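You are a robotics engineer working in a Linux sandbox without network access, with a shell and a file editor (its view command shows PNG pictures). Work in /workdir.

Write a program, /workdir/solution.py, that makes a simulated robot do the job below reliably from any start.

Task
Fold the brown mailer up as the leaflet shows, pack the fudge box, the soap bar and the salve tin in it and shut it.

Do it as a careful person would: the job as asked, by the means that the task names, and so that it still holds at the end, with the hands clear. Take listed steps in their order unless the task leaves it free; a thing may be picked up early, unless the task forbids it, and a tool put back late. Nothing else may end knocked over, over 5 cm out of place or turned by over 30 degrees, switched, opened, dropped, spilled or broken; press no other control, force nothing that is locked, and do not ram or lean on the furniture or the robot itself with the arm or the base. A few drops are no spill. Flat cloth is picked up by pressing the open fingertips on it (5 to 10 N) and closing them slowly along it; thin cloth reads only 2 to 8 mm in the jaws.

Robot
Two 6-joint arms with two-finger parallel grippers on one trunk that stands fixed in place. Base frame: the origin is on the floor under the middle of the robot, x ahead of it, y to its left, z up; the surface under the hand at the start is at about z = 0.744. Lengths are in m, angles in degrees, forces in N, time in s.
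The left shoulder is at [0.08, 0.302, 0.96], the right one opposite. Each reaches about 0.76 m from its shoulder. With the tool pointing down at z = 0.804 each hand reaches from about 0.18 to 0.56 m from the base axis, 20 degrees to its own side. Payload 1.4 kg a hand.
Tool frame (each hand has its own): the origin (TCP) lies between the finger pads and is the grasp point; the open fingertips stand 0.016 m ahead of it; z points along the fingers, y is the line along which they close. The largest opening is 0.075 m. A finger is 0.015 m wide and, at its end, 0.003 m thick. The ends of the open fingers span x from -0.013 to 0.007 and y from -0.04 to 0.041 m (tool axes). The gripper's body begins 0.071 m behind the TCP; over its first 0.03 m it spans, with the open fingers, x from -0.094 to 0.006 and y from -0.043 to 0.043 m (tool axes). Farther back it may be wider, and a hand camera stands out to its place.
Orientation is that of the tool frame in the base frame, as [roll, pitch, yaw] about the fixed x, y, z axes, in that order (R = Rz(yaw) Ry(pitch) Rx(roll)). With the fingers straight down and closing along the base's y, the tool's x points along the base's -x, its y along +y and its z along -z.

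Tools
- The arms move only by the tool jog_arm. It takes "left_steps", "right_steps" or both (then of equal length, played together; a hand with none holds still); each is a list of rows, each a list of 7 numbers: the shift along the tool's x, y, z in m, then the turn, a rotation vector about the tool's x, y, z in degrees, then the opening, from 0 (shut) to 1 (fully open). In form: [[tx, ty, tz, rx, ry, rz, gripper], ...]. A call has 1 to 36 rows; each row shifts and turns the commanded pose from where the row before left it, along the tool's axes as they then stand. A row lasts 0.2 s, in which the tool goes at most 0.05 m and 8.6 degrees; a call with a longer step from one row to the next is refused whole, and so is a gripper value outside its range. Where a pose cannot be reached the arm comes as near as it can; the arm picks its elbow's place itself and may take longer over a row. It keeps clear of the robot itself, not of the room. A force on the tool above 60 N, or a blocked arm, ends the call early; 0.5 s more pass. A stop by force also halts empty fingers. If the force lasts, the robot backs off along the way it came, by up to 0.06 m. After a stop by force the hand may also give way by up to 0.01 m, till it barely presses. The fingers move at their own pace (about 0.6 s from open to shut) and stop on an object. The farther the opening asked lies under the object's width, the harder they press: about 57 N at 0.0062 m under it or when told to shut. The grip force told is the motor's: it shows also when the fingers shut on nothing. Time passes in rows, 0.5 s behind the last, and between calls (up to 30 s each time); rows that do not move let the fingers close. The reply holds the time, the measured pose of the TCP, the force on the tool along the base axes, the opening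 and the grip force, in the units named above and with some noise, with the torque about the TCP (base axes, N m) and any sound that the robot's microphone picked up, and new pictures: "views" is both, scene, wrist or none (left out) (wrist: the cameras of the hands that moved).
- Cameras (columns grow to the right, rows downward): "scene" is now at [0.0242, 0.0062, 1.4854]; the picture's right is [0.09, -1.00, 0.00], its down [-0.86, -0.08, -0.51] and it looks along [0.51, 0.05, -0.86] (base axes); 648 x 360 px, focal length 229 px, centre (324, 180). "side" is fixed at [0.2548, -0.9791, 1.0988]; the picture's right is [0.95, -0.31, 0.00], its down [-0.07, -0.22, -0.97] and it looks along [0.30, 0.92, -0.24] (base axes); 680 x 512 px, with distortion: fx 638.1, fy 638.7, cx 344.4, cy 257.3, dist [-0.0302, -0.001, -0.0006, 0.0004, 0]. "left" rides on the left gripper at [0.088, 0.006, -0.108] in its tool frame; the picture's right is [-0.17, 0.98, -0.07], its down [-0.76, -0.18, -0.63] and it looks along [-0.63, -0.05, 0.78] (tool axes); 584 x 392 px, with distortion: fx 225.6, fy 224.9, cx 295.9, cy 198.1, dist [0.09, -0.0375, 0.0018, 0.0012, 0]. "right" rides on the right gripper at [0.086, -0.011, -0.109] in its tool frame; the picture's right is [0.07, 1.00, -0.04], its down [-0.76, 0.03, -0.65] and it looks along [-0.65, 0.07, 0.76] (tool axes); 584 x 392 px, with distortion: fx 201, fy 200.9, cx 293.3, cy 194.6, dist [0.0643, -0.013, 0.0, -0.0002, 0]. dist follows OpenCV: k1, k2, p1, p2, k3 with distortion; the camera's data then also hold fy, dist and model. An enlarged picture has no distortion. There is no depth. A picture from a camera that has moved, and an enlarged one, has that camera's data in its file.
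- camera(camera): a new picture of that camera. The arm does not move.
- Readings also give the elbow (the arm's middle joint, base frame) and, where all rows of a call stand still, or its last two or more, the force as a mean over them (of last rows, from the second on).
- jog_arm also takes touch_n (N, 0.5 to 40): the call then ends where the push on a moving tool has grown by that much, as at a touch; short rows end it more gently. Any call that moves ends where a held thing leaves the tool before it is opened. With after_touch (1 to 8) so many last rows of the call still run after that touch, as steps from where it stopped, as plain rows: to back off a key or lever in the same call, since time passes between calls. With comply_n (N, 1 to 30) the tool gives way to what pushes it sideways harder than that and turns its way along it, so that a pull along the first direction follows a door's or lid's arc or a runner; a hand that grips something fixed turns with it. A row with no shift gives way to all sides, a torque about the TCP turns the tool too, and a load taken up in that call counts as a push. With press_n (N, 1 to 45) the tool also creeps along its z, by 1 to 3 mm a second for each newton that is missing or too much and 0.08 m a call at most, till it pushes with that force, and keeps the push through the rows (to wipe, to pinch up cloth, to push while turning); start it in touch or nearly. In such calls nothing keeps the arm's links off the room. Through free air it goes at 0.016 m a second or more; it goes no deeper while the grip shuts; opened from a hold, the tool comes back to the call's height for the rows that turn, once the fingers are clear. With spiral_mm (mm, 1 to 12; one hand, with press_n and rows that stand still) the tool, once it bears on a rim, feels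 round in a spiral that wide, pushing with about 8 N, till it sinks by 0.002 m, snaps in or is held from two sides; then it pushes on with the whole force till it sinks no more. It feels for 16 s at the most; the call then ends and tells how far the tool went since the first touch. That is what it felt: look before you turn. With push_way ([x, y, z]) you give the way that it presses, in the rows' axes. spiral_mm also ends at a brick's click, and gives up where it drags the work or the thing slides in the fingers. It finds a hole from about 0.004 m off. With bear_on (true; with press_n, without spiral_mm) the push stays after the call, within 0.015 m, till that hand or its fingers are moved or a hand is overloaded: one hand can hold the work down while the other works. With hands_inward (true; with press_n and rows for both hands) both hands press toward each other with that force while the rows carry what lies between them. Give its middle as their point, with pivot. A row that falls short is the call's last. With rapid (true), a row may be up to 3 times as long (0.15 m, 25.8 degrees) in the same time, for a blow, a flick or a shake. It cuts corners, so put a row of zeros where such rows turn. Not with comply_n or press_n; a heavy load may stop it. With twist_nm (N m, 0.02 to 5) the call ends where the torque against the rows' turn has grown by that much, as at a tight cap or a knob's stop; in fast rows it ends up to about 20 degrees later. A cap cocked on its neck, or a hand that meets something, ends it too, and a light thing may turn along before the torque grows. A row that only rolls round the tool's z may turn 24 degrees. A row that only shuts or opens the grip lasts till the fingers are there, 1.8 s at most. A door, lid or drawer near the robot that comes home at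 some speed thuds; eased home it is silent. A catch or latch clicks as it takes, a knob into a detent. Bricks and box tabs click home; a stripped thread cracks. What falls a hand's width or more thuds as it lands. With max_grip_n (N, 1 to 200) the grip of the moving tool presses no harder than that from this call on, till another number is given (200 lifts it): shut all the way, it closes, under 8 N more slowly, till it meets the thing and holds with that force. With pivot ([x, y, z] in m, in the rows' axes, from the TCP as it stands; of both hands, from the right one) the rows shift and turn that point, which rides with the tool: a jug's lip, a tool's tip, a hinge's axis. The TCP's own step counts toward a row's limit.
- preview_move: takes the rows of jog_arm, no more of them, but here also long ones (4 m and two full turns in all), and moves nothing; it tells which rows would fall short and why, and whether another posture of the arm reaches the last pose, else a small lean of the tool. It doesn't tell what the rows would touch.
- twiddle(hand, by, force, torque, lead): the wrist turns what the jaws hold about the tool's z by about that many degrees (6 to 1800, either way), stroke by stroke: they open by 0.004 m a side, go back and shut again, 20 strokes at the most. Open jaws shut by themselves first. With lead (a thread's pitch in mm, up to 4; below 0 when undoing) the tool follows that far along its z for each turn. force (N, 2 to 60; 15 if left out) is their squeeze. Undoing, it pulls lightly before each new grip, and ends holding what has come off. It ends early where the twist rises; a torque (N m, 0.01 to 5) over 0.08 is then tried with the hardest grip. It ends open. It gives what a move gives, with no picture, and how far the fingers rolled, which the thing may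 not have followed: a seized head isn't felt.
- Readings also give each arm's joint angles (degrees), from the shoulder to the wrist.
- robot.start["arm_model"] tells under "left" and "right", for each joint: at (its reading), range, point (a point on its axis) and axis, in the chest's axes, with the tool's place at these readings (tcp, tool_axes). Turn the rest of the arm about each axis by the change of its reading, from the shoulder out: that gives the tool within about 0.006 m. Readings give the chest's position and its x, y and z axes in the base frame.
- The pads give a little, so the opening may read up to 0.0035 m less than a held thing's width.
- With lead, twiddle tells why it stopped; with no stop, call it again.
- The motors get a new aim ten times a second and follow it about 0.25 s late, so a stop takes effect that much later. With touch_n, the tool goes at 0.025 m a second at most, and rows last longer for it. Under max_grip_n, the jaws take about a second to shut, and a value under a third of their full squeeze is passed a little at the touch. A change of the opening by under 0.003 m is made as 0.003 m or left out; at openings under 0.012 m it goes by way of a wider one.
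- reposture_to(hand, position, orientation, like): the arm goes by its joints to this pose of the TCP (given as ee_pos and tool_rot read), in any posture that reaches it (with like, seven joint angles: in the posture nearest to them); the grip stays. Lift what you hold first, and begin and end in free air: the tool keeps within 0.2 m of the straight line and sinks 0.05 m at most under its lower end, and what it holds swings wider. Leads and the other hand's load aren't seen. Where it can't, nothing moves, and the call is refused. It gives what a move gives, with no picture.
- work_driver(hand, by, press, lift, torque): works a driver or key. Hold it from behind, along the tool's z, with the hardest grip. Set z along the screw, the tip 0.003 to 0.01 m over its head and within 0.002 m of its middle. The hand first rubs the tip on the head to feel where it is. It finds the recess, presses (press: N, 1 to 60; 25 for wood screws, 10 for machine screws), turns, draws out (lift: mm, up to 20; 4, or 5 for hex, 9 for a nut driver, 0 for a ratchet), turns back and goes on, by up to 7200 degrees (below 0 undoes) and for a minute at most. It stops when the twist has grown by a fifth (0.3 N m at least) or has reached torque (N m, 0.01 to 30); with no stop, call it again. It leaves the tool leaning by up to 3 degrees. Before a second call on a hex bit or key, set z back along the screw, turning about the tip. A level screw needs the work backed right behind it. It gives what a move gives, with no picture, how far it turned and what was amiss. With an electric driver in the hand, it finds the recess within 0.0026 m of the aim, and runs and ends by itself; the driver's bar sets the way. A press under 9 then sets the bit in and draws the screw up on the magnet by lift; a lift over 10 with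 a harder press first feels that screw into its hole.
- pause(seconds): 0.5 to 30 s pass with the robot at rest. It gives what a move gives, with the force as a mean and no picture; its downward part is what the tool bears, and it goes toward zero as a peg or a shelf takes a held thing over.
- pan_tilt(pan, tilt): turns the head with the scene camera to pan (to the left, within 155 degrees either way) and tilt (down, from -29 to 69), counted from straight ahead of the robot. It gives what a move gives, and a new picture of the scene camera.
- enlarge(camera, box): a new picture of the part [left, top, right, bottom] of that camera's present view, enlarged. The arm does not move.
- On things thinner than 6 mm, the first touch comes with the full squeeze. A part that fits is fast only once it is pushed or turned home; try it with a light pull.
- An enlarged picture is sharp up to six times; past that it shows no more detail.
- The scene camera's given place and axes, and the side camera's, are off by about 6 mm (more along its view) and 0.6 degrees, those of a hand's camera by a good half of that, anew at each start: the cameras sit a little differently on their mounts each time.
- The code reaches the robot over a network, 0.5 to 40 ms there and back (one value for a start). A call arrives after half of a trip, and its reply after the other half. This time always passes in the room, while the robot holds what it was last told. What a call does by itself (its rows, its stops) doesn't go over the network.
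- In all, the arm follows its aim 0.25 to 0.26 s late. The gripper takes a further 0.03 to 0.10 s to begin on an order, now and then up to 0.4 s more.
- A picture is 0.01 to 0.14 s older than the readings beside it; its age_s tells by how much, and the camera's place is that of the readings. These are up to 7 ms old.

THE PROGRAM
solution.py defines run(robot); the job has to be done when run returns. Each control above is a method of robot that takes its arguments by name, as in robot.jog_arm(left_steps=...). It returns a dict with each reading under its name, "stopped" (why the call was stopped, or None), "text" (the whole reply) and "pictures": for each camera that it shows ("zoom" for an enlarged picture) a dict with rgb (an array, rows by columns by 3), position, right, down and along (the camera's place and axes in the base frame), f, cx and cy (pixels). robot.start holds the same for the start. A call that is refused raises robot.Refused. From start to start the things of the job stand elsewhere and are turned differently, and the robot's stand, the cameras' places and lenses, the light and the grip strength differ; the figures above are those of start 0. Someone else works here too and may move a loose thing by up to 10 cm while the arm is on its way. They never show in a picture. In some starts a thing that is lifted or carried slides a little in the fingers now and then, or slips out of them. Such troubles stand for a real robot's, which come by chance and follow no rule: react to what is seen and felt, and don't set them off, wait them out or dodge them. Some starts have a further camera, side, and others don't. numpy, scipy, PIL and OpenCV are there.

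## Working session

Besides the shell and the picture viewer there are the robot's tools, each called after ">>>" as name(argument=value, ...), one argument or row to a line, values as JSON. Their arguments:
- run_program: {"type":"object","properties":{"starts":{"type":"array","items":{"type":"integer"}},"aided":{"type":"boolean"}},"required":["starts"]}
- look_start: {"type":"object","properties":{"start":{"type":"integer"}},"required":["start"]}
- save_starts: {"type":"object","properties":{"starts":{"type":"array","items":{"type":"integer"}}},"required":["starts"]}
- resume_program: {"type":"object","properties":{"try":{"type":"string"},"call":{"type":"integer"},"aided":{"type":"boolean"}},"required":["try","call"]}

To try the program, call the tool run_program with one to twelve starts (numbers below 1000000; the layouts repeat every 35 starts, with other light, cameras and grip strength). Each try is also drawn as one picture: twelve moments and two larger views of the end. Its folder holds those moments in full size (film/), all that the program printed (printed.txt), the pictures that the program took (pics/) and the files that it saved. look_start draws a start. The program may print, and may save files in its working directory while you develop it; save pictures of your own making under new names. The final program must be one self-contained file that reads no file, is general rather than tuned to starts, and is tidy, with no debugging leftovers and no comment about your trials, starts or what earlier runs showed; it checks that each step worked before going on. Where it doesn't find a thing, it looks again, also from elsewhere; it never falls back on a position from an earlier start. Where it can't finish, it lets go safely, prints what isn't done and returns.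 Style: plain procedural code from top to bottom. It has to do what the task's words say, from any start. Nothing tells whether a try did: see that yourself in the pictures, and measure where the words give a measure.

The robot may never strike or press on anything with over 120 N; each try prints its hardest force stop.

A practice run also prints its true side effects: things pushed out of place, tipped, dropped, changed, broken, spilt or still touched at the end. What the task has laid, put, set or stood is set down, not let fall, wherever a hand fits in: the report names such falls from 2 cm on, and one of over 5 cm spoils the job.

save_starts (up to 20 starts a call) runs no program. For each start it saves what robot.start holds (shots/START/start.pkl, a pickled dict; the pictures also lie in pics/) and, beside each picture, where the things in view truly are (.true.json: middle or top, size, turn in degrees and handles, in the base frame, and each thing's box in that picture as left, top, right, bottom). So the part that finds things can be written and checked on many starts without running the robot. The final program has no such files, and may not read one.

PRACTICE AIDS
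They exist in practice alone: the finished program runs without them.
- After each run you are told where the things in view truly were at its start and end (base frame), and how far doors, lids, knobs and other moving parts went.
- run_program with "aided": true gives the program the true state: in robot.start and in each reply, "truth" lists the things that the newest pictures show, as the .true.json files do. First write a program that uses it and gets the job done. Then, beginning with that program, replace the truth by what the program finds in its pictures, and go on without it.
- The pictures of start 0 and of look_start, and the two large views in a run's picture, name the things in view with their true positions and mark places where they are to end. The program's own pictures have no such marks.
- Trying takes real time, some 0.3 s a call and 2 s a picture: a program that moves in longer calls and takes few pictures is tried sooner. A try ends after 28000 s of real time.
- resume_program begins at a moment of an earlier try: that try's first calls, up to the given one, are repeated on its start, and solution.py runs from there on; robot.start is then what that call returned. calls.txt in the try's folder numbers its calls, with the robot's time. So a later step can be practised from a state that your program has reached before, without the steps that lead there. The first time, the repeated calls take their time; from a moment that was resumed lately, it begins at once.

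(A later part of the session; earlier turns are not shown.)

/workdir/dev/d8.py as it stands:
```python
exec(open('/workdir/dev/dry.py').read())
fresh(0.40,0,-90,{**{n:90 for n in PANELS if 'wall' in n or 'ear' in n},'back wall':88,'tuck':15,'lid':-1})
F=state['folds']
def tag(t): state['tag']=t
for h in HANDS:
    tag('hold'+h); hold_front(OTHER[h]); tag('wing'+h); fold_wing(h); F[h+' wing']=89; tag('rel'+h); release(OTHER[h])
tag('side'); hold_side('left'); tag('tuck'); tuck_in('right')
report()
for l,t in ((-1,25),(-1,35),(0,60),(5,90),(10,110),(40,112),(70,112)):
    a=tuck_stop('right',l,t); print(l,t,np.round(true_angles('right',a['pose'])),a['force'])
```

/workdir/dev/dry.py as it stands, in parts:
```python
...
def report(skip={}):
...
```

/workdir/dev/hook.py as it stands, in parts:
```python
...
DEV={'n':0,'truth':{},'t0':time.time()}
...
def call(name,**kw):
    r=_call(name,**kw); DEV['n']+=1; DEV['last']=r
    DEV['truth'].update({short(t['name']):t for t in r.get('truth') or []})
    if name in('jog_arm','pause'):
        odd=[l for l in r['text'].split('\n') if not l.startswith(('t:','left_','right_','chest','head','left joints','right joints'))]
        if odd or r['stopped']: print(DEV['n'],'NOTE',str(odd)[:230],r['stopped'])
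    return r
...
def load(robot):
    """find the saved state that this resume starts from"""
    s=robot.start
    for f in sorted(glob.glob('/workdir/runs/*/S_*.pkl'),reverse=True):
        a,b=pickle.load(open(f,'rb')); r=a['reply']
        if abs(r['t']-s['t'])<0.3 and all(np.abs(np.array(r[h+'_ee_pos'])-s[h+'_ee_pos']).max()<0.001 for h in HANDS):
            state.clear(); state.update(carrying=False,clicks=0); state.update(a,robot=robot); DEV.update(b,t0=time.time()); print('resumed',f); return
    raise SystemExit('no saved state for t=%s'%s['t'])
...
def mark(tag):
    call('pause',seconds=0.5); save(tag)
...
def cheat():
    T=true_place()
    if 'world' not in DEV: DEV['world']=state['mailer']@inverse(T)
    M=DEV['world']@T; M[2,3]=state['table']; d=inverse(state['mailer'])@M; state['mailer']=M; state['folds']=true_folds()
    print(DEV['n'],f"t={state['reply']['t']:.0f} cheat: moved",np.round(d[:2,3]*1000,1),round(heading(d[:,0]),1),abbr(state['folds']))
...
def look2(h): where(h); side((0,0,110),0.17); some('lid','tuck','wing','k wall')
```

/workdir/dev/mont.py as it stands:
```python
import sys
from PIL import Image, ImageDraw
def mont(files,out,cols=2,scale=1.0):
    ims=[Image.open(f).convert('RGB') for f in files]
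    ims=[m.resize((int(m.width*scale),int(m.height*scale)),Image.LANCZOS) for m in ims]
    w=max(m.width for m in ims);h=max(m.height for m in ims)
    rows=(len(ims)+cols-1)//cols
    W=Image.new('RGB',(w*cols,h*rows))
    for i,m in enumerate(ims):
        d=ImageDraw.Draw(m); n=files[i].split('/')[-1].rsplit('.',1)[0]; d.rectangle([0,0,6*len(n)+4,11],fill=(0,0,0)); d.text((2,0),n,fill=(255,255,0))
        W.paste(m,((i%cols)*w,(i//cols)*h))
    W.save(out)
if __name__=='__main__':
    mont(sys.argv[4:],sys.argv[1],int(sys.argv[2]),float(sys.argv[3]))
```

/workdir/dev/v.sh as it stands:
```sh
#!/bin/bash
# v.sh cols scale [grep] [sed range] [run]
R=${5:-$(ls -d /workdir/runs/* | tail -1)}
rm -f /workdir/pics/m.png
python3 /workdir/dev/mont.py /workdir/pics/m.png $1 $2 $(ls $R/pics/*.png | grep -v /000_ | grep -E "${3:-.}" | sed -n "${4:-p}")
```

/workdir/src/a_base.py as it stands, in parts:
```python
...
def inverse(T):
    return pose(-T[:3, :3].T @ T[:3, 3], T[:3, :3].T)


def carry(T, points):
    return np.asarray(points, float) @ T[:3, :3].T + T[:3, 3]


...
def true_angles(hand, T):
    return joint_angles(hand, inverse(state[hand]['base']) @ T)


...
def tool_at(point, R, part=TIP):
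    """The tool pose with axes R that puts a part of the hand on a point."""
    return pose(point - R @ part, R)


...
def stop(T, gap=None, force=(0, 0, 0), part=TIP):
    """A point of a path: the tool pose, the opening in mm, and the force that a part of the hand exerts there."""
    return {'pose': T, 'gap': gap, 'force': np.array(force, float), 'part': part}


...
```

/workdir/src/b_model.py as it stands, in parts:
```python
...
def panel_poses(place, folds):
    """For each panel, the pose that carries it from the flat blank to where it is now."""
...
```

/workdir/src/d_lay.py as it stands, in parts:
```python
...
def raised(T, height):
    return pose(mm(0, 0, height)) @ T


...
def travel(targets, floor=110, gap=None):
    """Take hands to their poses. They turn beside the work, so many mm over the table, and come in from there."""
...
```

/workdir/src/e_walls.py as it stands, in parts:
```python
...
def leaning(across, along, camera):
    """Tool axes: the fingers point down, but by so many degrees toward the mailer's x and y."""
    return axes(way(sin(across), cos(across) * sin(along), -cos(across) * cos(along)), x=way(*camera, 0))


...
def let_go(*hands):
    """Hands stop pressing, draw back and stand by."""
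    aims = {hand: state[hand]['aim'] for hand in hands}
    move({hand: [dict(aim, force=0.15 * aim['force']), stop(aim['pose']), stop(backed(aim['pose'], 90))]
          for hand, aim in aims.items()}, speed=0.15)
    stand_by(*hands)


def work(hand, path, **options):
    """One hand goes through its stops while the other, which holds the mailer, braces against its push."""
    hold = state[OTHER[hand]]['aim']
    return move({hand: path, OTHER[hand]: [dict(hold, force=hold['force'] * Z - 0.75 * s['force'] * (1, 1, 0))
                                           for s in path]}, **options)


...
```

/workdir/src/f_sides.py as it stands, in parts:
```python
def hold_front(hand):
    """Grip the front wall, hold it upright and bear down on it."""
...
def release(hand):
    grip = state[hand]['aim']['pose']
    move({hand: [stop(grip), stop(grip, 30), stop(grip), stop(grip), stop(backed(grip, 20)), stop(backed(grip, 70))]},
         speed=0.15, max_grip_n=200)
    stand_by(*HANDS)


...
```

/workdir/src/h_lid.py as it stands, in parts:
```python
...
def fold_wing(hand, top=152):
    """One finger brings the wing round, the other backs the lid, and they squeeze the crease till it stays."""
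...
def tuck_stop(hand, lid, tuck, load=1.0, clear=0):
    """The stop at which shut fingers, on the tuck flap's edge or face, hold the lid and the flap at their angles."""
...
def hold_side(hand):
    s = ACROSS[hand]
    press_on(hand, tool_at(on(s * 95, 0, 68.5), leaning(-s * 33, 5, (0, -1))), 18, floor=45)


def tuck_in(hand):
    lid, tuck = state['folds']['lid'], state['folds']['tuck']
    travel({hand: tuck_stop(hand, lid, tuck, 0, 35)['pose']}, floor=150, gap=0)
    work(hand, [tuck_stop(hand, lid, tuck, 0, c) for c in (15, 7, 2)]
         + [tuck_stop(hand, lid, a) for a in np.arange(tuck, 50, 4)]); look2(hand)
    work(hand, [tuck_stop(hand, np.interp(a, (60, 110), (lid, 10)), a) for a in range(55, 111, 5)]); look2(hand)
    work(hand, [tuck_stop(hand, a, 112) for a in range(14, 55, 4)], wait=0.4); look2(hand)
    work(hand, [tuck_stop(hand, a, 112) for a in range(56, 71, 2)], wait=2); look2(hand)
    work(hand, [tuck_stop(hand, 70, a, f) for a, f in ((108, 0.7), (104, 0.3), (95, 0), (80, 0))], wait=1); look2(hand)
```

>>> resume_program(
  try="082_start8",
  call=235,
  aided=true,
)

```text
start 8: the program ran to its end; ended at 455 s after 42 calls; force stops 0; side effects: none; picture: runs/083_start8/film.png
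truly, at the start (base frame, m): brown mailer middle [0.368, 0.042, 0.74], turned 1.0 degrees; fudge box middle [0.269, 0.498, 0.75], turned 164.0 degrees; brown mailer inside top [0.368, 0.046, 0.742], turned 1.0 degrees; soap bar middle [0.511, 0.309, 0.749], turned 45.0 degrees; salve tin middle [0.492, -0.259, 0.748], turned 139.0 degrees; brown mailer left front ear middle [0.248, -0.05, 0.74], turned to -0.0 degrees (shut 90.0, open 0.0); brown mailer left outer wall middle [0.237, 0.04, 0.74], turned to -0.0 degrees (shut 90.0, open 0.0); brown mailer front wall middle [0.369, -0.049, 0.74], turned to 0.0 degrees (shut 90.0, open 0.0); brown mailer left wall top middle [0.201, 0.039, 0.74], turned to -0.0 degrees (shut 90.0, open 0.0); brown mailer left inner wall middle [0.166, 0.038, 0.74], turned to -0.0 degrees (shut 90.0, open 0.0); brown mailer left back ear middle [0.245, 0.13, 0.74], turned to 0.0 degrees (shut 90.0, open 0.0); brown mailer lid middle [0.364, 0.223, 0.74], turned to -0.0 degrees (shut 90.0, open 0.0); brown mailer back wall middle [0.366, 0.134, 0.74], turned to -0.0 degrees (shut 90.0, open 0.0); brown mailer left lid wing middle [0.253, 0.222, 0.74], turned to 0.0 degrees (shut 90.0, open 0.0); brown mailer tuck flap middle [0.363, 0.31, 0.74], turned to -0.0 degrees (shut 90.0, open 0.0); brown mailer right front ear middle [0.491, -0.046, 0.74], turned to -0.0 degrees (shut 90.0, open 0.0)
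truly, at the end (base frame, m): brown mailer middle [0.391, -0.011, 0.74], turned -91.0 degrees; fudge box middle [0.269, 0.498, 0.75], turned 164.0 degrees; brown mailer inside top [0.395, -0.011, 0.742], turned -91.0 degrees; soap bar middle [0.525, 0.309, 0.749], turned 51.0 degrees; salve tin middle [0.486, -0.271, 0.748], turned 142.0 degrees; brown mailer right wall top middle [0.388, -0.106, 0.806], turned to 79.2 degrees (shut 90.0, open 0.0); brown mailer right front ear middle [0.356, -0.105, 0.771], turned to 89.5 degrees (shut 90.0, open 0.0); brown mailer left lid wing middle [0.431, 0.075, 0.865], turned to 90.3 degrees (shut 90.0, open 0.0); brown mailer right outer wall middle [0.388, -0.11, 0.773], turned to 89.7 degrees (shut 90.0, open 0.0); brown mailer right inner wall middle [0.389, -0.103, 0.775], turned to 100.0 degrees (shut 90.0, open 0.0); brown mailer left wall top middle [0.393, 0.084, 0.806], turned to 81.6 degrees (shut 90.0, open 0.0); brown mailer right lid wing middle [0.427, -0.1, 0.864], turned to 88.0 degrees (shut 90.0, open 0.0); brown mailer right back ear middle [0.421, -0.107, 0.772], turned to 89.5 degrees (shut 90.0, open 0.0); brown mailer left back ear middle [0.426, 0.083, 0.772], turned to 89.5 degrees (shut 90.0, open 0.0); brown mailer left outer wall middle [0.393, 0.087, 0.773], turned to 89.6 degrees (shut 90.0, open 0.0); brown mailer left inner wall middle [0.393, 0.08, 0.774], turned to 97.7 degrees (shut 90.0, open 0.0)
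truly, parts that move: brown mailer left front ear turns from 90 (shut) to 0 (open) degrees: -0 at the start, -0 to 92.9 on the way, 89.5 at the end; brown mailer left outer wall turns from 90 (shut) to 0 (open) degrees: -0 at the start, -0 to 90.5 on the way, 89.6 at the end; brown mailer front wall turns from 90 (shut) to 0 (open) degrees: 0 at the start, 0 to 91.2 on the way, 91.2 at the end; brown mailer left wall top turns from 90 (shut) to 0 (open) degrees: -0 at the start, -0 to 91.7 on the way, 81.6 at the end; brown mailer left inner wall turns from 90 (shut) to 0 (open) degrees: -0 at the start, -0 to 102.2 on the way, 97.7 at the end; brown mailer left back ear turns from 90 (shut) to 0 (open) degrees: 0 at the start, 0 to 92.5 on the way, 89.5 at the end; brown mailer lid turns from 90 (shut) to 0 (open) degrees: -0 at the start, -3.8 to -0 on the way, -3.2 at the end; brown mailer back wall turns from 90 (shut) to 0 (open) degrees: -0 at the start, -0 to 90.1 on the way, 89.8 at the end
resumed /workdir/runs/082_start8/S_box.pkl
240  right at [107.5  19.1 122.5] err [-0.5 -5.8  0.1] F [-2.1  0.2  1.2] gap 53.8 q [  8.  28. 108.  31.  30. -73.]
     fw=91 lwt=82 l=-1 bw=89 rfe=90 rbe=90 rw=61 row=90 rwt=79 riw=100
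244  right at [ 74.1  22.3 128.2] err [-2.7 -4.2  2.1] F [-1.5 -0.8  0.3] gap 49.0 q [ 13.  27. 110.  23.  31. -64.]
     fw=91 lwt=82 l=-3 bw=89 rfe=90 rbe=90 rw=116 row=90 rwt=79 riw=100
248  right at [ 54.6  40.5 126.6] err [ 0.8 -3.7  1.3] F [-1.7  1.8 -0.7] gap 20.9 q [ 16.  28. 109.  18.  33. -59.]
     fw=91 lwt=82 l=-2 bw=89 rfe=90 rbe=90 rw=153 row=90 rwt=79 riw=100
255 t=425 cheat: moved [ 0.7 -0.5] -0.2 lfe=90 low=90 fw=91 lwt=82 liw=98 lbe=90 l=-2 bw=90 t=11 rfe=90 rbe=90 rw=88 row=90 rwt=79 riw=100
SAVED w1 at call 256 t=426 real=74
261  left at [-103.1   15.9  122.3] err [ 4.9 -6.3  0.2] F [ 2.1  1.  -0.2] gap 54.5 q [ 11.  33. 101.  34.  30. -73.]
     lfe=90 low=90 fw=91 lwt=82 liw=98 lbe=90 l=-2 bw=90 lw=66 rwt=79
265  left at [-67.7  20.3 128.3] err [ 9.1 -3.4  2.5] F [ 1.2 -3.5  0. ] gap 48.5 q [ 15.  32. 102.  25.  31. -65.]
     lfe=90 low=90 fw=91 lwt=82 liw=98 lbe=90 l=-4 bw=90 lw=121 rwt=79
269  left at [-48.9  39.6 126.2] err [ 4.9 -1.8  1. ] F [ 1.5  2.1 -0.9] gap 20.9 q [ 18.  33. 101.  21.  33. -60.]
     lfe=90 low=90 fw=91 lwt=82 liw=98 lbe=90 l=-3 bw=90 lw=157 rwt=79
276 t=454 cheat: moved [-1.3 -3. ] 0.2 lfe=90 low=90 fw=91 lwt=82 liw=98 lbe=90 l=-3 bw=90 lw=90 t=11 rfe=90 rbe=90 rw=88 row=90 rwt=79 riw=100
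SAVED w2 at call 277 t=455 real=149
```

```bash
cd /workdir && ls runs/083_start8/pics | tr '\n' ' '; bash dev/v.sh 3 0.6 zoom
```

```text
285_zoom.json 285_zoom.png 286_side.json 286_side.png 287_scene.json 287_scene.png 289_zoom.json 289_zoom.png 290_side.json 290_side.png 291_scene.json 291_scene.png 293_zoom.json 293_zoom.png 294_side.json 294_side.png 295_scene.json 295_scene.png 299_scene.json 299_scene.png 306_zoom.json 306_zoom.png 307_side.json 307_side.png 308_scene.json 308_scene.png 310_zoom.json 310_zoom.png 311_side.json 311_side.png 312_scene.json 312_scene.png 314_zoom.json 314_zoom.png 315_side.json 315_side.png 316_scene.json 316_scene.png 320_scene.json 320_scene.png 
```

View /workdir/pics/m.png

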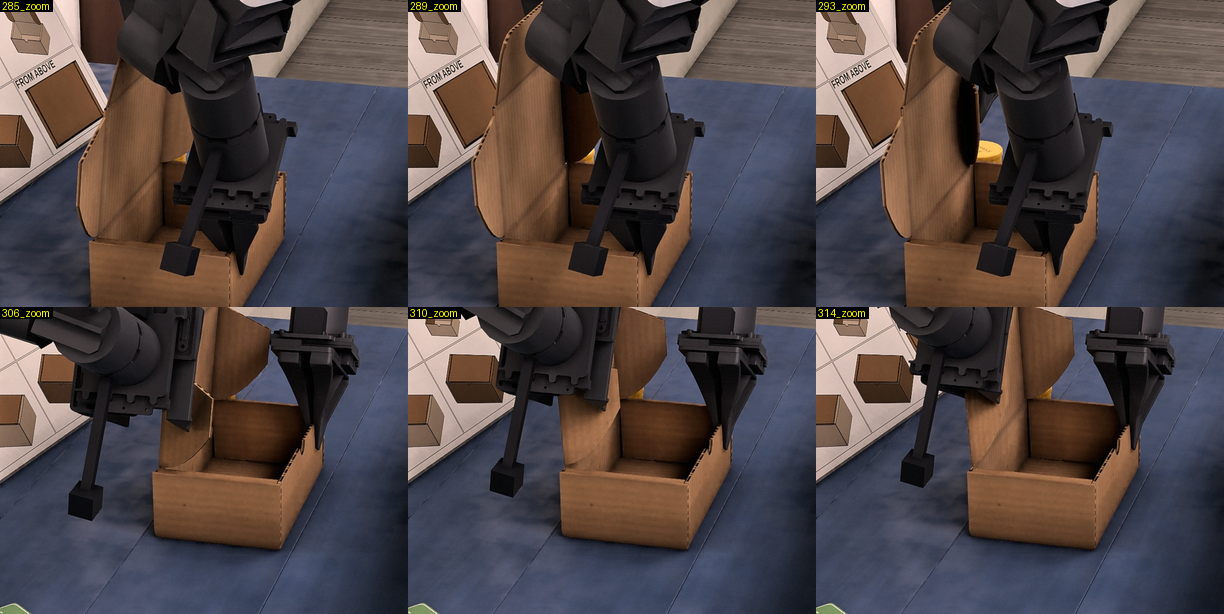

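View /workdir/runs/083_start8/film.png

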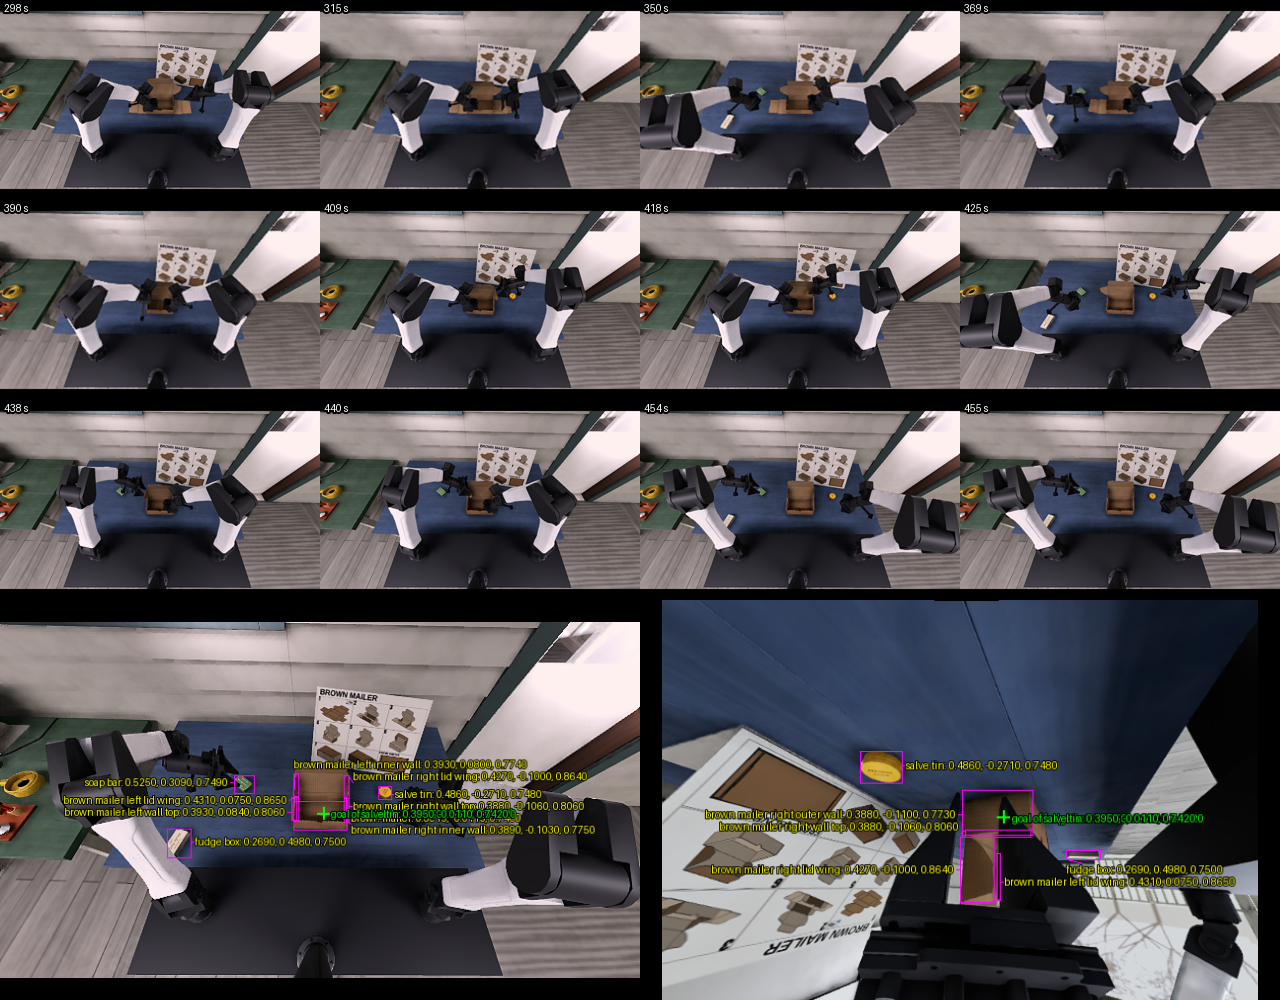

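```bash
cd /workdir && for x in 45 25 10 0; do sed -i -E "s/mm\(-s \* [0-9]+, 276.7/mm(-s * $x, 276.7/" src/h_lid.py; echo == $x; python3 dev/d8.py | grep -E "^(tuck|side)"; done; python3 dev/d8.py | tail -7
```

```text
== 45
side left 18 leeway 40 [-8, 0, 135, 31, 60, -62] hands 365 table 99 {'lid': 10, 'left wing': 5}
tuck right 79 leeway 22 [37, 14, 129, -38, 156, -76] hands 1 table 74 {'front wall': 11, 'tuck': 0}
tuck left 64 leeway 54 [17, 37, 112, 34, 69, 19] hands 2 table 99 {'lid': 10, 'left wing': 5}
== 25
side left 18 leeway 40 [-8, 0, 135, 31, 60, -62] hands 365 table 99 {'lid': 10, 'left wing': 5}
tuck right 79 leeway 24 [36, 13, 130, -40, 154, -77] hands 10 table 74 {'front wall': 11, 'tuck': 0}
tuck left 64 leeway 54 [17, 37, 112, 34, 69, 19] hands 11 table 99 {'lid': 10, 'left wing': 5}
== 10
side left 18 leeway 40 [-8, 0, 135, 31, 60, -62] hands 365 table 99 {'lid': 10, 'left wing': 5}
tuck right 78 leeway 25 [63, 38, 124, -51, 151, -75] hands 16 table 74 {'front wall': 11, 'tuck': 0}
tuck left 64 leeway 54 [17, 37, 112, 34, 69, 19] hands 17 table 99 {'lid': 10, 'left wing': 5}
== 0
side left 18 leeway 40 [-8, 0, 135, 31, 60, -62] hands 365 table 99 {'lid': 10, 'left wing': 5}
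tuck right 78 leeway 26 [63, 37, 126, -52, 150, -75] hands 23 table 74 {'front wall': 11, 'tuck': 0}
tuck left 64 leeway 54 [17, 37, 112, 34, 69, 19] hands 24 table 99 {'lid': 10, 'left wing': 5}
-1 25 [ 56.  30. 117. -46. 146. -81.] [ 0.691  0.    -8.118]
-1 35 [ 58.  30. 118. -47. 147. -81.] [  1.471   0.    -10.287]
0 60 [ 60.  31. 122. -51. 150. -80.] [ 1.801  0.    -5.936]
5 90 [ 63.  36. 125. -58. 152. -79.] [ 1.729  0.    -3.913]
10 110 [ 63.  31. 122. -31. 149. -62.] [ 1.863  0.    -5.799]
40 112 [ 66.  28. 117.   0. 141. -41.] [ 4.094  0.    -4.815]
70 112 [ 66.  34. 116.   4. 134. -35.] [ 5.953  0.    -2.123]
```

```bash
cd /workdir && cat > solution.py <<'EOF'
exec(open('/workdir/dev/hook.py').read())
def run(robot):
    load(robot); DEV['trace']=0
    hold_side('left'); cheat(); tuck_in('right'); cheat(); mark('tuck')
EOF
```

```text
(no output)
```

>>> resume_program(
  try="083_start8",
  call=277,
  aided=true,
)

```text
start 8: the program ran to its end; ended at 481 s after 26 calls; force stops 0; side effects: farm box left roll is still touched; picture: runs/084_start8/film.png
truly, at the start (base frame, m): brown mailer middle [0.368, 0.042, 0.74], turned 1.0 degrees; fudge box middle [0.269, 0.498, 0.75], turned 164.0 degrees; brown mailer inside top [0.368, 0.046, 0.742], turned 1.0 degrees; soap bar middle [0.511, 0.309, 0.749], turned 45.0 degrees; salve tin middle [0.492, -0.259, 0.748], turned 139.0 degrees; brown mailer left front ear middle [0.248, -0.05, 0.74], turned to -0.0 degrees (shut 90.0, open 0.0); brown mailer left outer wall middle [0.237, 0.04, 0.74], turned to -0.0 degrees (shut 90.0, open 0.0); brown mailer front wall middle [0.369, -0.049, 0.74], turned to 0.0 degrees (shut 90.0, open 0.0); brown mailer left wall top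 middle [0.201, 0.039, 0.74], turned to -0.0 degrees (shut 90.0, open 0.0); brown mailer left inner wall middle [0.166, 0.038, 0.74], turned to -0.0 degrees (shut 90.0, open 0.0); brown mailer left back ear middle [0.245, 0.13, 0.74], turned to 0.0 degrees (shut 90.0, open 0.0); brown mailer lid middle [0.364, 0.223, 0.74], turned to -0.0 degrees (shut 90.0, open 0.0); brown mailer back wall middle [0.366, 0.134, 0.74], turned to -0.0 degrees (shut 90.0, open 0.0); brown mailer left lid wing middle [0.253, 0.222, 0.74], turned to 0.0 degrees (shut 90.0, open 0.0); brown mailer tuck flap middle [0.363, 0.31, 0.74], turned to -0.0 degrees (shut 90.0, open 0.0); brown mailer right front ear middle [0.491, -0.046, 0.74], turned to -0.0 degrees (shut 90.0, open 0.0)
truly, at the end (base frame, m): brown mailer middle [0.391, -0.011, 0.74], turned -91.0 degrees; fudge box middle [0.269, 0.498, 0.75], turned 164.0 degrees; brown mailer inside top [0.395, -0.011, 0.742], turned -91.0 degrees; soap bar middle [0.525, 0.309, 0.749], turned 51.0 degrees; salve tin middle [0.486, -0.271, 0.748], turned 142.0 degrees; brown mailer left wall top middle [0.393, 0.083, 0.806], turned to 81.7 degrees (shut 90.0, open 0.0); brown mailer left inner wall middle [0.393, 0.08, 0.774], turned to 97.6 degrees (shut 90.0, open 0.0); brown mailer left outer wall middle [0.393, 0.087, 0.773], turned to 90.2 degrees (shut 90.0, open 0.0); brown mailer front wall middle [0.331, -0.01, 0.773], turned to 89.6 degrees (shut 90.0, open 0.0); brown mailer left lid wing middle [0.426, 0.075, 0.863], turned to 90.3 degrees (shut 90.0, open 0.0); brown mailer right front ear middle [0.356, -0.106, 0.772], turned to 89.5 degrees (shut 90.0, open 0.0); brown mailer right wall top middle [0.388, -0.106, 0.806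], turned to 79.2 degrees (shut 90.0, open 0.0); brown mailer lid middle [0.448, -0.013, 0.863], turned to 0.4 degrees (shut 90.0, open 0.0); brown mailer right inner wall middle [0.388, -0.103, 0.775], turned to 100.0 degrees (shut 90.0, open 0.0); brown mailer back wall middle [0.449, -0.013, 0.773], turned to 90.7 degrees (shut 90.0, open 0.0); brown mailer right outer wall middle [0.388, -0.11, 0.773], turned to 89.7 degrees (shut 90.0, open 0.0)
truly, parts that move: brown mailer left front ear turns from 90 (shut) to 0 (open) degrees: -0 at the start, -0 to -0 on the way, -0 at the end; brown mailer left outer wall turns from 90 (shut) to 0 (open) degrees: -0 at the start, -0 to 90.4 on the way, 90.2 at the end; brown mailer front wall turns from 90 (shut) to 0 (open) degrees: 0 at the start, 0 to 91.2 on the way, 89.6 at the end; brown mailer left wall top turns from 90 (shut) to 0 (open) degrees: -0 at the start, -0 to 81.7 on the way, 81.7 at the end; brown mailer left inner wall turns from 90 (shut) to 0 (open) degrees: -0 at the start, -0 to 97.7 on the way, 97.6 at the end; brown mailer left back ear turns from 90 (shut) to 0 (open) degrees: 0 at the start, 0 to 0 on the way, 0 at the end; brown mailer lid turns from 90 (shut) to 0 (open) degrees: -0 at the start, -6.8 to 11.8 on the way, 0.4 at the end; brown mailer back wall turns from 90 (shut) to 0 (open) degrees: -0 at the start, -0 to 91.1 on the way, 90.7 at the end
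resumed /workdir/runs/083_start8/S_w2.pkl
280 t=460 cheat: moved [0.2 0.1] 0.2 lfe=90 low=90 fw=91 lwt=82 liw=98 lbe=90 l=-3 bw=90 lw=90 t=11 rfe=90 rbe=90 rw=88 row=90 rwt=79 riw=100
282  right at [  1.6  24.1 205.8] err [  1.6  -1.4 -18. ] F [-1.1  0.8 -6.1] gap 0.0 q [ 62.  30. 124. -46. 150. -76.]
     l=-7 bw=88 lw=90 t=72 rw=88
286  right at [ -0.    6.4 153.8] err [-0.   0.4 -8. ] F [-0.1  1.  -1.2] gap 0.0 q [ 66.  29. 125. -26. 150. -56.]
     l=12 bw=90 lw=90 t=120 rw=88
290  right at [  5.9 -37.8  92.8] err [ 5.9  6.2 -4.8] F [-1.4  0.3 -0.5] gap 0.0 q [ 68.  30. 117.   9. 137. -31.]
     l=0 bw=91 lw=90 t=64 rw=88
294  right at [  6.5 -39.   70.1] err [6.5 9.6 2.2] F [-1.6  0.2 -0.7] gap 0.0 q [ 68.  34. 118.   6. 137. -29.]
     l=0 bw=91 lw=90 t=64 rw=88
298  right at [  2.8 -71.1  72.4] err [ 2.8 -2.3 -1.5] F [ 0.6  0.1 -0.8] gap 0.0 q [ 75.  35. 122.   2. 146. -26.]
     l=0 bw=91 lw=90 t=64 rw=88
302 t=480 cheat: moved [-0.  -0.3] -0.2 lfe=90 low=90 fw=90 lwt=82 liw=98 lbe=90 bw=91 lw=90 t=64 rfe=90 rbe=90 rw=88 row=90 rwt=79 riw=100
SAVED tuck at call 303 t=481 real=55
```

```bash
cd /workdir && bash dev/v.sh 3 0.6 zoom
```

```text
(no output)
```

View /workdir/pics/m.png

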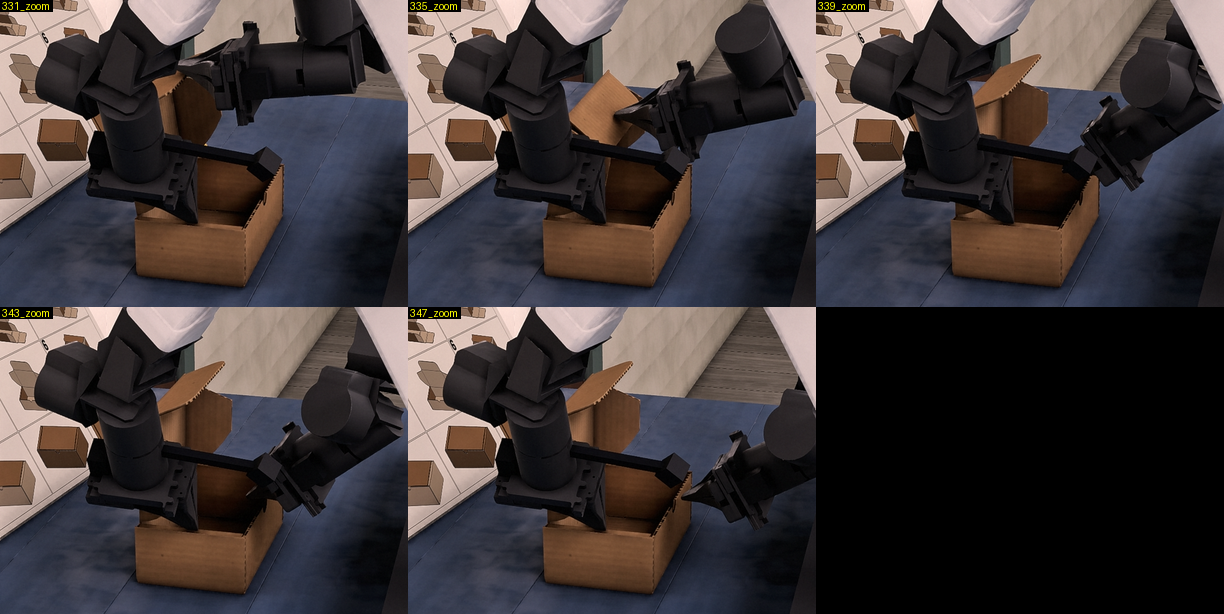

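```bash
cd /workdir && python3 - <<'EOF'
s=open('src/h_lid.py').read()
i=s.index('def tuck_in')
s=s[:i]+'''def bend_tuck(hand):
    """Level fingers press on the edge of the upright tuck flap, which bends it and leaves the lid standing."""
    lid, tuck = state['folds']['lid'], state['folds']['tuck']
    travel({hand: tuck_stop(hand, lid, tuck, 0, 35)['pose']}, floor=150, gap=0)
    work(hand, [tuck_stop(hand, lid, tuck, 0, c) for c in (15, 7, 2)]
         + [tuck_stop(hand, np.interp(a, (60, 110), (lid, 8)), a, 0.8) for a in np.arange(tuck, 113, 4)], wait=2)
    look2(hand)
    work(hand, [tuck_stop(hand, a / 20, a, (a - 50) / 120) for a in range(100, 49, -10)] + [tuck_stop(hand, 0, 50, 0, 35)])


def cage_stop(hand, lid, tuck, loads=(1, 1), wider=0.0, clear=0):
    """The stop at which one fingertip on the tuck flap and one behind the lid hold both at their angles."""
    s, folds = ACROSS[hand], {'lid': lid, 'tuck': tuck}
    poses = panel_poses(state['mailer'], {**state['folds'], **folds})
    R = leaning(-s * 25, np.interp(lid, (20, 65), (0, 28)), (s, 0))
    point = carry(poses['tuck'], mm(s * 10, 274, -clear))
    gap = 1000 * carry(inverse(poses['lid']), point)[2] / abs(R[:, 1] @ poses['lid'][:3, 2]) + wider
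    on_tuck = loads[0] * 0.19 / 0.0354
    on_lid = loads[1] * max(0, 0.19 * min(1, lid / 18) - on_tuck * (0.0354 + 0.1146 * cos(tuck))) / 0.085
    part = pad(R, way(0, -1, 0), gap) + mm(6, 0, 0)
    force = on_tuck * poses['tuck'][:3, 2] + on_lid * poses['lid'][:3, 2]
    return dict(stop(tool_at(point, R, part), gap, force, part), folds=folds)


def tuck_in(hand):
    lid, tuck = state['folds']['lid'], state['folds']['tuck']
    first = cage_stop(hand, lid, tuck, (0, 0), 14)
    travel({hand: raised(first['pose'], 35)}, floor=150, gap=first['gap'])
    work(hand, [dict(first, pose=raised(first['pose'], 8))]
         + [cage_stop(hand, lid + u * (16 - lid), tuck + u * (112 - tuck), (u, 0), 14) for u in np.linspace(0, 1, 11)]); look2(hand)
    work(hand, [cage_stop(hand, 16, 112, (1, u), 14 - 14 * u) for u in (0.3, 0.6, 1)]
         + [cage_stop(hand, a, 112) for a in range(20, 37, 4)]); look2(hand)
    work(hand, [cage_stop(hand, a, 112) for a in range(40, 57, 4)]); look2(hand)
    work(hand, [cage_stop(hand, a, 112) for a in range(58, 69, 2)], wait=1); look2(hand)
    last = state[hand]['aim']
    R = last['pose'][:3, :3]
    spot = carry(inverse(panel_poses(state['mailer'], {**state['folds'], 'lid': 68})['lid']) @ last['pose'],
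                 pad(R, way(0, 1, 0), last['gap']) + mm(6, 0, 0))

    def pressing(angle, gap, newtons):
        P = panel_poses(state['mailer'], {**state['folds'], 'lid': angle})['lid']
        R = leaning(-ACROSS[hand] * 25, np.interp(angle, (68, 88), (28, 0)), (ACROSS[hand], 0))
        part = pad(R, way(0, 1, 0), gap) + mm(6, 0, 0)
        return dict(stop(tool_at(carry(P, spot), R, part), gap, newtons * P[:3, 2], part), folds={'lid': angle, 'tuck': 100})

    work(hand, [pressing(68, g, 3) for g in (48, 54, 60)]); look2(hand)
    work(hand, [pressing(a, 60, 3) for a in range(70, 91, 2)] + [pressing(90, 60, f) for f in (6, 9, 12)], wait=5); look2(hand)
    work(hand, [pressing(90, 60, 2), pressing(85, 60, 0), pressing(60, 60, 0)], wait=2); look2(hand)
'''
open('src/h_lid.py','w').write(s)
s=open('dev/d8.py').read()
s=s[:s.index("tag('side')")]+"""tag('side'); hold_side('left'); tag('bend'); bend_tuck('right'); F['tuck']=66; tag('tuck'); tuck_in('right')
report()
for l,t in ((0,66),(16,112),(40,112),(68,112)):
    a=cage_stop('right',l,t); print(l,t,np.round(true_angles('right',a['pose'])),a['force'],a['gap'])
"""
open('dev/d8.py','w').write(s)
EOF
python3 dev/d8.py | tail -10
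```

```text
relright right 4 leeway 27 [-17, 29, 99, 52, 30, -91] hands 419 table 95 {}
side left 18 leeway 40 [-8, 0, 135, 31, 60, -62] hands 365 table 99 {'lid': 10, 'left wing': 5}
bend right 59 leeway 26 [63, 38, 126, -56, 151, -77] hands 23 table 95 {'tuck': 0}
bend left 45 leeway 58 [16, 37, 111, 28, 71, 19] hands 33 table 99 {'lid': 10, 'left wing': 5}
tuck right 111 leeway -3 [33, 55, 21, 87, 69, -55] hands 44 table 100 {'lid': 2, 'tuck': 0}
tuck left 94 leeway 56 [17, 37, 112, 32, 70, 19] hands 44 table 99 {'lid': 10, 'left wing': 5}
0 66 [ 33.  43.  50.  72.  69. -54.] [-2.353 -0.    -4.824] 33.24965902983955
16 112 [ 35.  35.  72.  57.  70. -52.] [ 0.766  0.    -4.938] 35.95215087226465
40 112 [ 41.  22. 101.  31.  79. -49.] [ 2.512  0.    -4.353] 38.6671225136008
68 112 [ 48.  18. 125.   1.  92. -49.] [ 4.261  0.    -2.664] 44.268708494298075
```

```bash
cd /workdir && sed -i 's/leaning(-s \* 25, np.interp(lid/leaning(-s * 40, np.interp(lid/; s/leaning(-ACROSS\[hand\] \* 25, np.interp(angle/leaning(-ACROSS[hand] * 40, np.interp(angle/' src/h_lid.py && python3 dev/d8.py | tail -6 && cat > solution.py <<'EOF'
exec(open('/workdir/dev/hook.py').read())
def run(robot):
    load(robot); DEV['trace']=0
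    hold_side('left'); bend_tuck('right'); cheat(); mark('bent'); tuck_in('right'); let_go(*HANDS); call('pause',seconds=10); cheat()
EOF
```

```text
tuck right 110 leeway 21 [41, 10, 139, -45, 157, -76] hands 74 table 83 {'lid': 1, 'tuck': 0, 'right wing': 10}
tuck left 94 leeway 56 [17, 37, 112, 32, 70, 19] hands 74 table 99 {'lid': 10, 'left wing': 5}
0 66 [ 28.  33.  71.  54.  55. -55.] [-2.353 -0.    -4.824] 33.24965902983955
16 112 [ 30.  28.  88.  41.  56. -53.] [ 0.766  0.    -4.938] 35.95215087226465
40 112 [ 35.  16. 114.  16.  65. -51.] [ 2.512  0.    -4.353] 38.667122513600795
68 112 [ 42.  14. 136. -16.  76. -53.] [ 4.261  0.    -2.664] 44.268708494298075
```

>>> resume_program(
  try="083_start8",
  call=277,
  aided=true,
)

```text
start 8: the program ran to its end; ended at 520 s after 48 calls; force stops 0; side effects: none; picture: runs/085_start8/film.png
truly, at the start (base frame, m): brown mailer middle [0.368, 0.042, 0.74], turned 1.0 degrees; fudge box middle [0.269, 0.498, 0.75], turned 164.0 degrees; brown mailer inside top [0.368, 0.046, 0.742], turned 1.0 degrees; soap bar middle [0.511, 0.309, 0.749], turned 45.0 degrees; salve tin middle [0.492, -0.259, 0.748], turned 139.0 degrees; brown mailer left front ear middle [0.248, -0.05, 0.74], turned to -0.0 degrees (shut 90.0, open 0.0); brown mailer left outer wall middle [0.237, 0.04, 0.74], turned to -0.0 degrees (shut 90.0, open 0.0); brown mailer front wall middle [0.369, -0.049, 0.74], turned to 0.0 degrees (shut 90.0, open 0.0); brown mailer left wall top middle [0.201, 0.039, 0.74], turned to -0.0 degrees (shut 90.0, open 0.0); brown mailer left inner wall middle [0.166, 0.038, 0.74], turned to -0.0 degrees (shut 90.0, open 0.0); brown mailer left back ear middle [0.245, 0.13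, 0.74], turned to 0.0 degrees (shut 90.0, open 0.0); brown mailer lid middle [0.364, 0.223, 0.74], turned to -0.0 degrees (shut 90.0, open 0.0); brown mailer back wall middle [0.366, 0.134, 0.74], turned to -0.0 degrees (shut 90.0, open 0.0); brown mailer left lid wing middle [0.253, 0.222, 0.74], turned to 0.0 degrees (shut 90.0, open 0.0); brown mailer tuck flap middle [0.363, 0.31, 0.74], turned to -0.0 degrees (shut 90.0, open 0.0); brown mailer right front ear middle [0.491, -0.046, 0.74], turned to -0.0 degrees (shut 90.0, open 0.0)
truly, at the end (base frame, m): brown mailer middle [0.33, -0.033, 0.74], turned -93.0 degrees; fudge box middle [0.269, 0.498, 0.75], turned 164.0 degrees; brown mailer inside top [0.334, -0.033, 0.742], turned -93.0 degrees; soap bar middle [0.525, 0.309, 0.749], turned 51.0 degrees; salve tin middle [0.486, -0.271, 0.748], turned 142.0 degrees; brown mailer right lid wing middle [0.341, -0.121, 0.853], turned to 87.9 degrees (shut 90.0, open 0.0); brown mailer right wall top middle [0.324, -0.128, 0.806], turned to 79.2 degrees (shut 90.0, open 0.0); brown mailer right outer wall middle [0.324, -0.131, 0.773], turned to 89.7 degrees (shut 90.0, open 0.0); brown mailer right inner wall middle [0.325, -0.124, 0.775], turned to 100.1 degrees (shut 90.0, open 0.0); brown mailer left lid wing middle [0.351, 0.053, 0.853], turned to 90.2 degrees (shut 90.0, open 0.0); brown mailer left wall top middle [0.335, 0.062, 0.806], turned to 81.7 degrees (shut 90.0, open 0.0); brown mailer left outer wall middle [0.335, 0.066, 0.773], turned to 89.6 degrees (shut 90.0, open 0.0); brown mailer left inner wall middle [0.335, 0.059, 0.774], turned to 97.6 degrees (shut 90.0, open 0.0); brown mailer tuck flap middle [0.322, -0.032, 0.91], turned to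 79.4 degrees (shut 90.0, open 0.0); brown mailer lid middle [0.369, -0.035, 0.86], turned to 17.6 degrees (shut 90.0, open 0.0); brown mailer back wall middle [0.388, -0.036, 0.773], turned to 91.2 degrees (shut 90.0, open 0.0)
truly, parts that move: brown mailer left front ear turns from 90 (shut) to 0 (open) degrees: -0 at the start, -0 to -0 on the way, -0 at the end; brown mailer left outer wall turns from 90 (shut) to 0 (open) degrees: -0 at the start, -0 to 90.4 on the way, 89.6 at the end; brown mailer front wall turns from 90 (shut) to 0 (open) degrees: 0 at the start, 0 to 91.2 on the way, 90.6 at the end; brown mailer left wall top turns from 90 (shut) to 0 (open) degrees: -0 at the start, -0 to 81.7 on the way, 81.7 at the end; brown mailer left inner wall turns from 90 (shut) to 0 (open) degrees: -0 at the start, -0 to 97.7 on the way, 97.6 at the end; brown mailer left back ear turns from 90 (shut) to 0 (open) degrees: 0 at the start, 0 to 0 on the way, 0 at the end; brown mailer lid turns from 90 (shut) to 0 (open) degrees: -0 at the start, -2.6 to 38.5 on the way, 17.6 at the end; brown mailer back wall turns from 90 (shut) to 0 (open) degrees: -0 at the start, -0 to 91.2 on the way, 91.2 at the end
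resumed /workdir/runs/083_start8/S_w2.pkl
282  right at [  0.7  10.2 160.8] err [ 0.7  0.7 -2.3] F [-0.2  1.1 -2.9] gap 0.0 q [ 66.  30. 124. -27. 151. -57.]
     l=9 bw=89 lw=90 t=113 rw=88
287 t=474 cheat: moved [ 0.4 -0.1] 0.0 lfe=90 low=90 fw=91 lwt=82 liw=98 lbe=90 l=3 bw=89 lw=90 t=63 rfe=90 rbe=90 rw=88 row=90 rwt=79 riw=100
SAVED bent at call 288 t=475 real=36
290  right at [ 11.5  13.9 158.7] err [ 1.5 13.4  1.9] F [ 1.4 -2.3 -3.9] gap 49.7 q [ 31.  24.  95.  35.  58. -51.]
     l=8 bw=90 lw=90 t=121 rw=88
294  right at [ 11.1 -13.1 137.2] err [ 1.1 13.7  6.2] F [-1.3  1.6 -3.3] gap 39.8 q [ 36.  13. 117.  14.  66. -49.]
     l=22 bw=91 lw=90 t=124 rw=88
298  right at [  9.3 -20.1 114.2] err [-0.7 23.6 16.7] F [ 0.7 -0.5 -2.8] gap 40.3 q [ 42.   9. 133.  -9.  77. -50.]
     l=31 bw=91 lw=90 t=134 rw=88
302  right at [  7.7 -17.7  99.1] err [-2.3 30.1 23.8] F [-1.1  0.4 -4.1] gap 43.5 q [ 44.  11. 140. -23.  83. -51.]
     l=33 bw=91 lw=90 t=137 rw=88
306  right at [  7.3  10.1 117.9] err [-2.7 18.1 21.4] F [ 0.2 -3.9 -4.7] gap 60.7 q [ 45.  11. 141. -24.  81. -50.]
     l=38 bw=91 lw=90 t=106 rw=88
311  right at [  7.6  26.8 106.9] err [-2.4 41.2 38. ] F [ -5.6   2.9 -23.4] gap 60.7 q [ 36.  18. 121.   6.  64. -47.]
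     l=24 bw=89 lw=90 t=114 rw=88
315 NOTE ['stopped in row 8 (right hand): the held thing left the tool; the commanded pose is now the measured one'] stopped in row 8 (right hand): the held thing left the tool; the commanded pose is now the measured one
318  right at [  8.9   9.  119. ] err [-1.1 12.2 13.4] F [-1.8 -0.8 -2.3] gap 59.8 q [ 45.  10. 140. -20.  81. -49.]
     l=31 bw=91 lw=90 t=87 rw=88
325 t=520 cheat: moved [ 22.8 -60.5] -1.7 lfe=90 low=90 fw=91 lwt=82 liw=98 lbe=90 l=18 bw=91 lw=90 t=79 rfe=90 rbe=90 rw=88 row=90 rwt=79 riw=100
```

```bash
cd /workdir && bash dev/v.sh 3 0.6 zoom
```

```text
(no output)
```

View /workdir/pics/m.png

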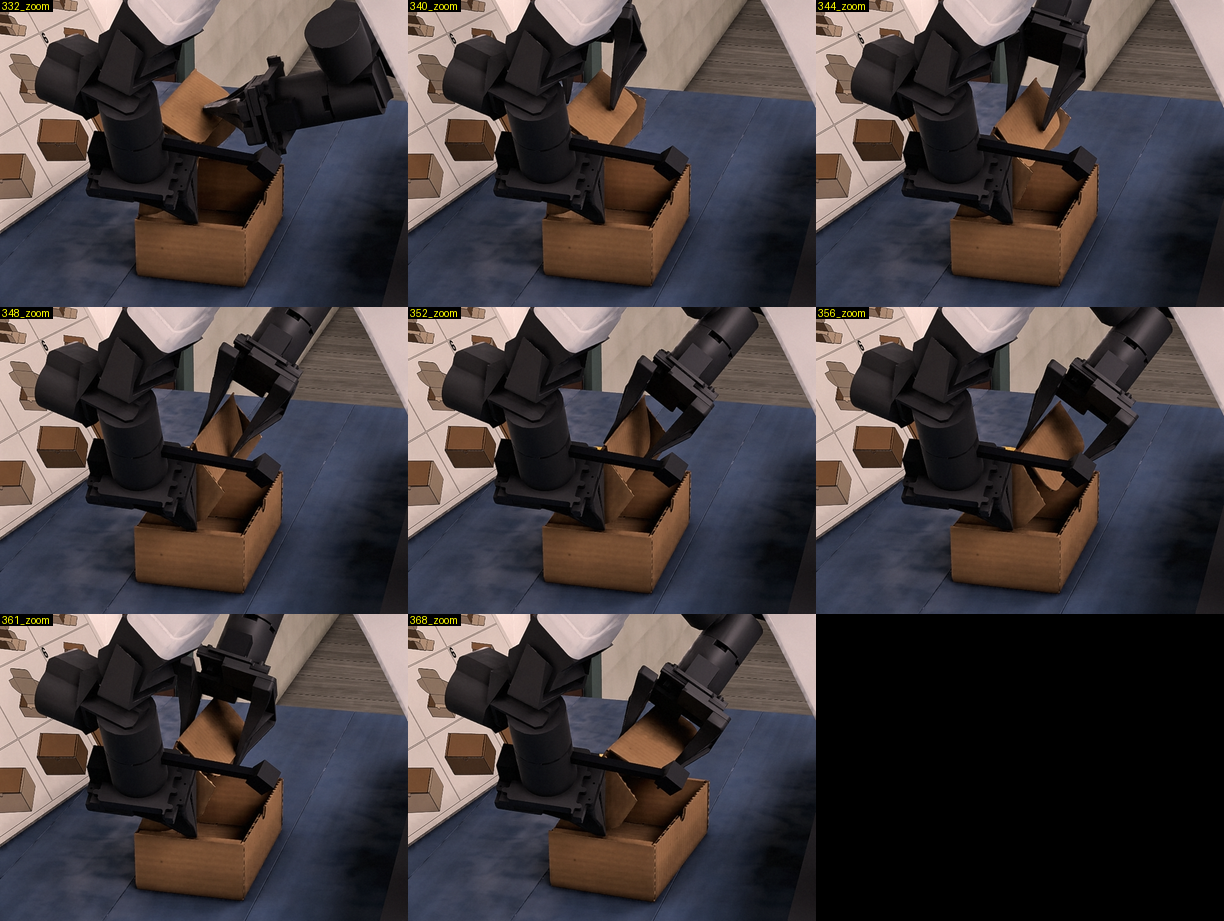

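```bash
cd /workdir && cat > solution.py <<'EOF'
exec(open('/workdir/dev/hook.py').read())
def look(h): pass
def run(robot):
    load(robot); DEV['trace']=0
    hold_front('left'); fold_wing('right',162); release('left'); cheat()
    hold_front('right'); fold_wing('left',160); release('right'); cheat(); mark('w2')
    hold_side('left'); bend_tuck('right'); cheat(); mark('bent'); tuck_in('right'); let_go(*HANDS); call('pause',seconds=10); cheat()
EOF
```

```text
(no output)
```

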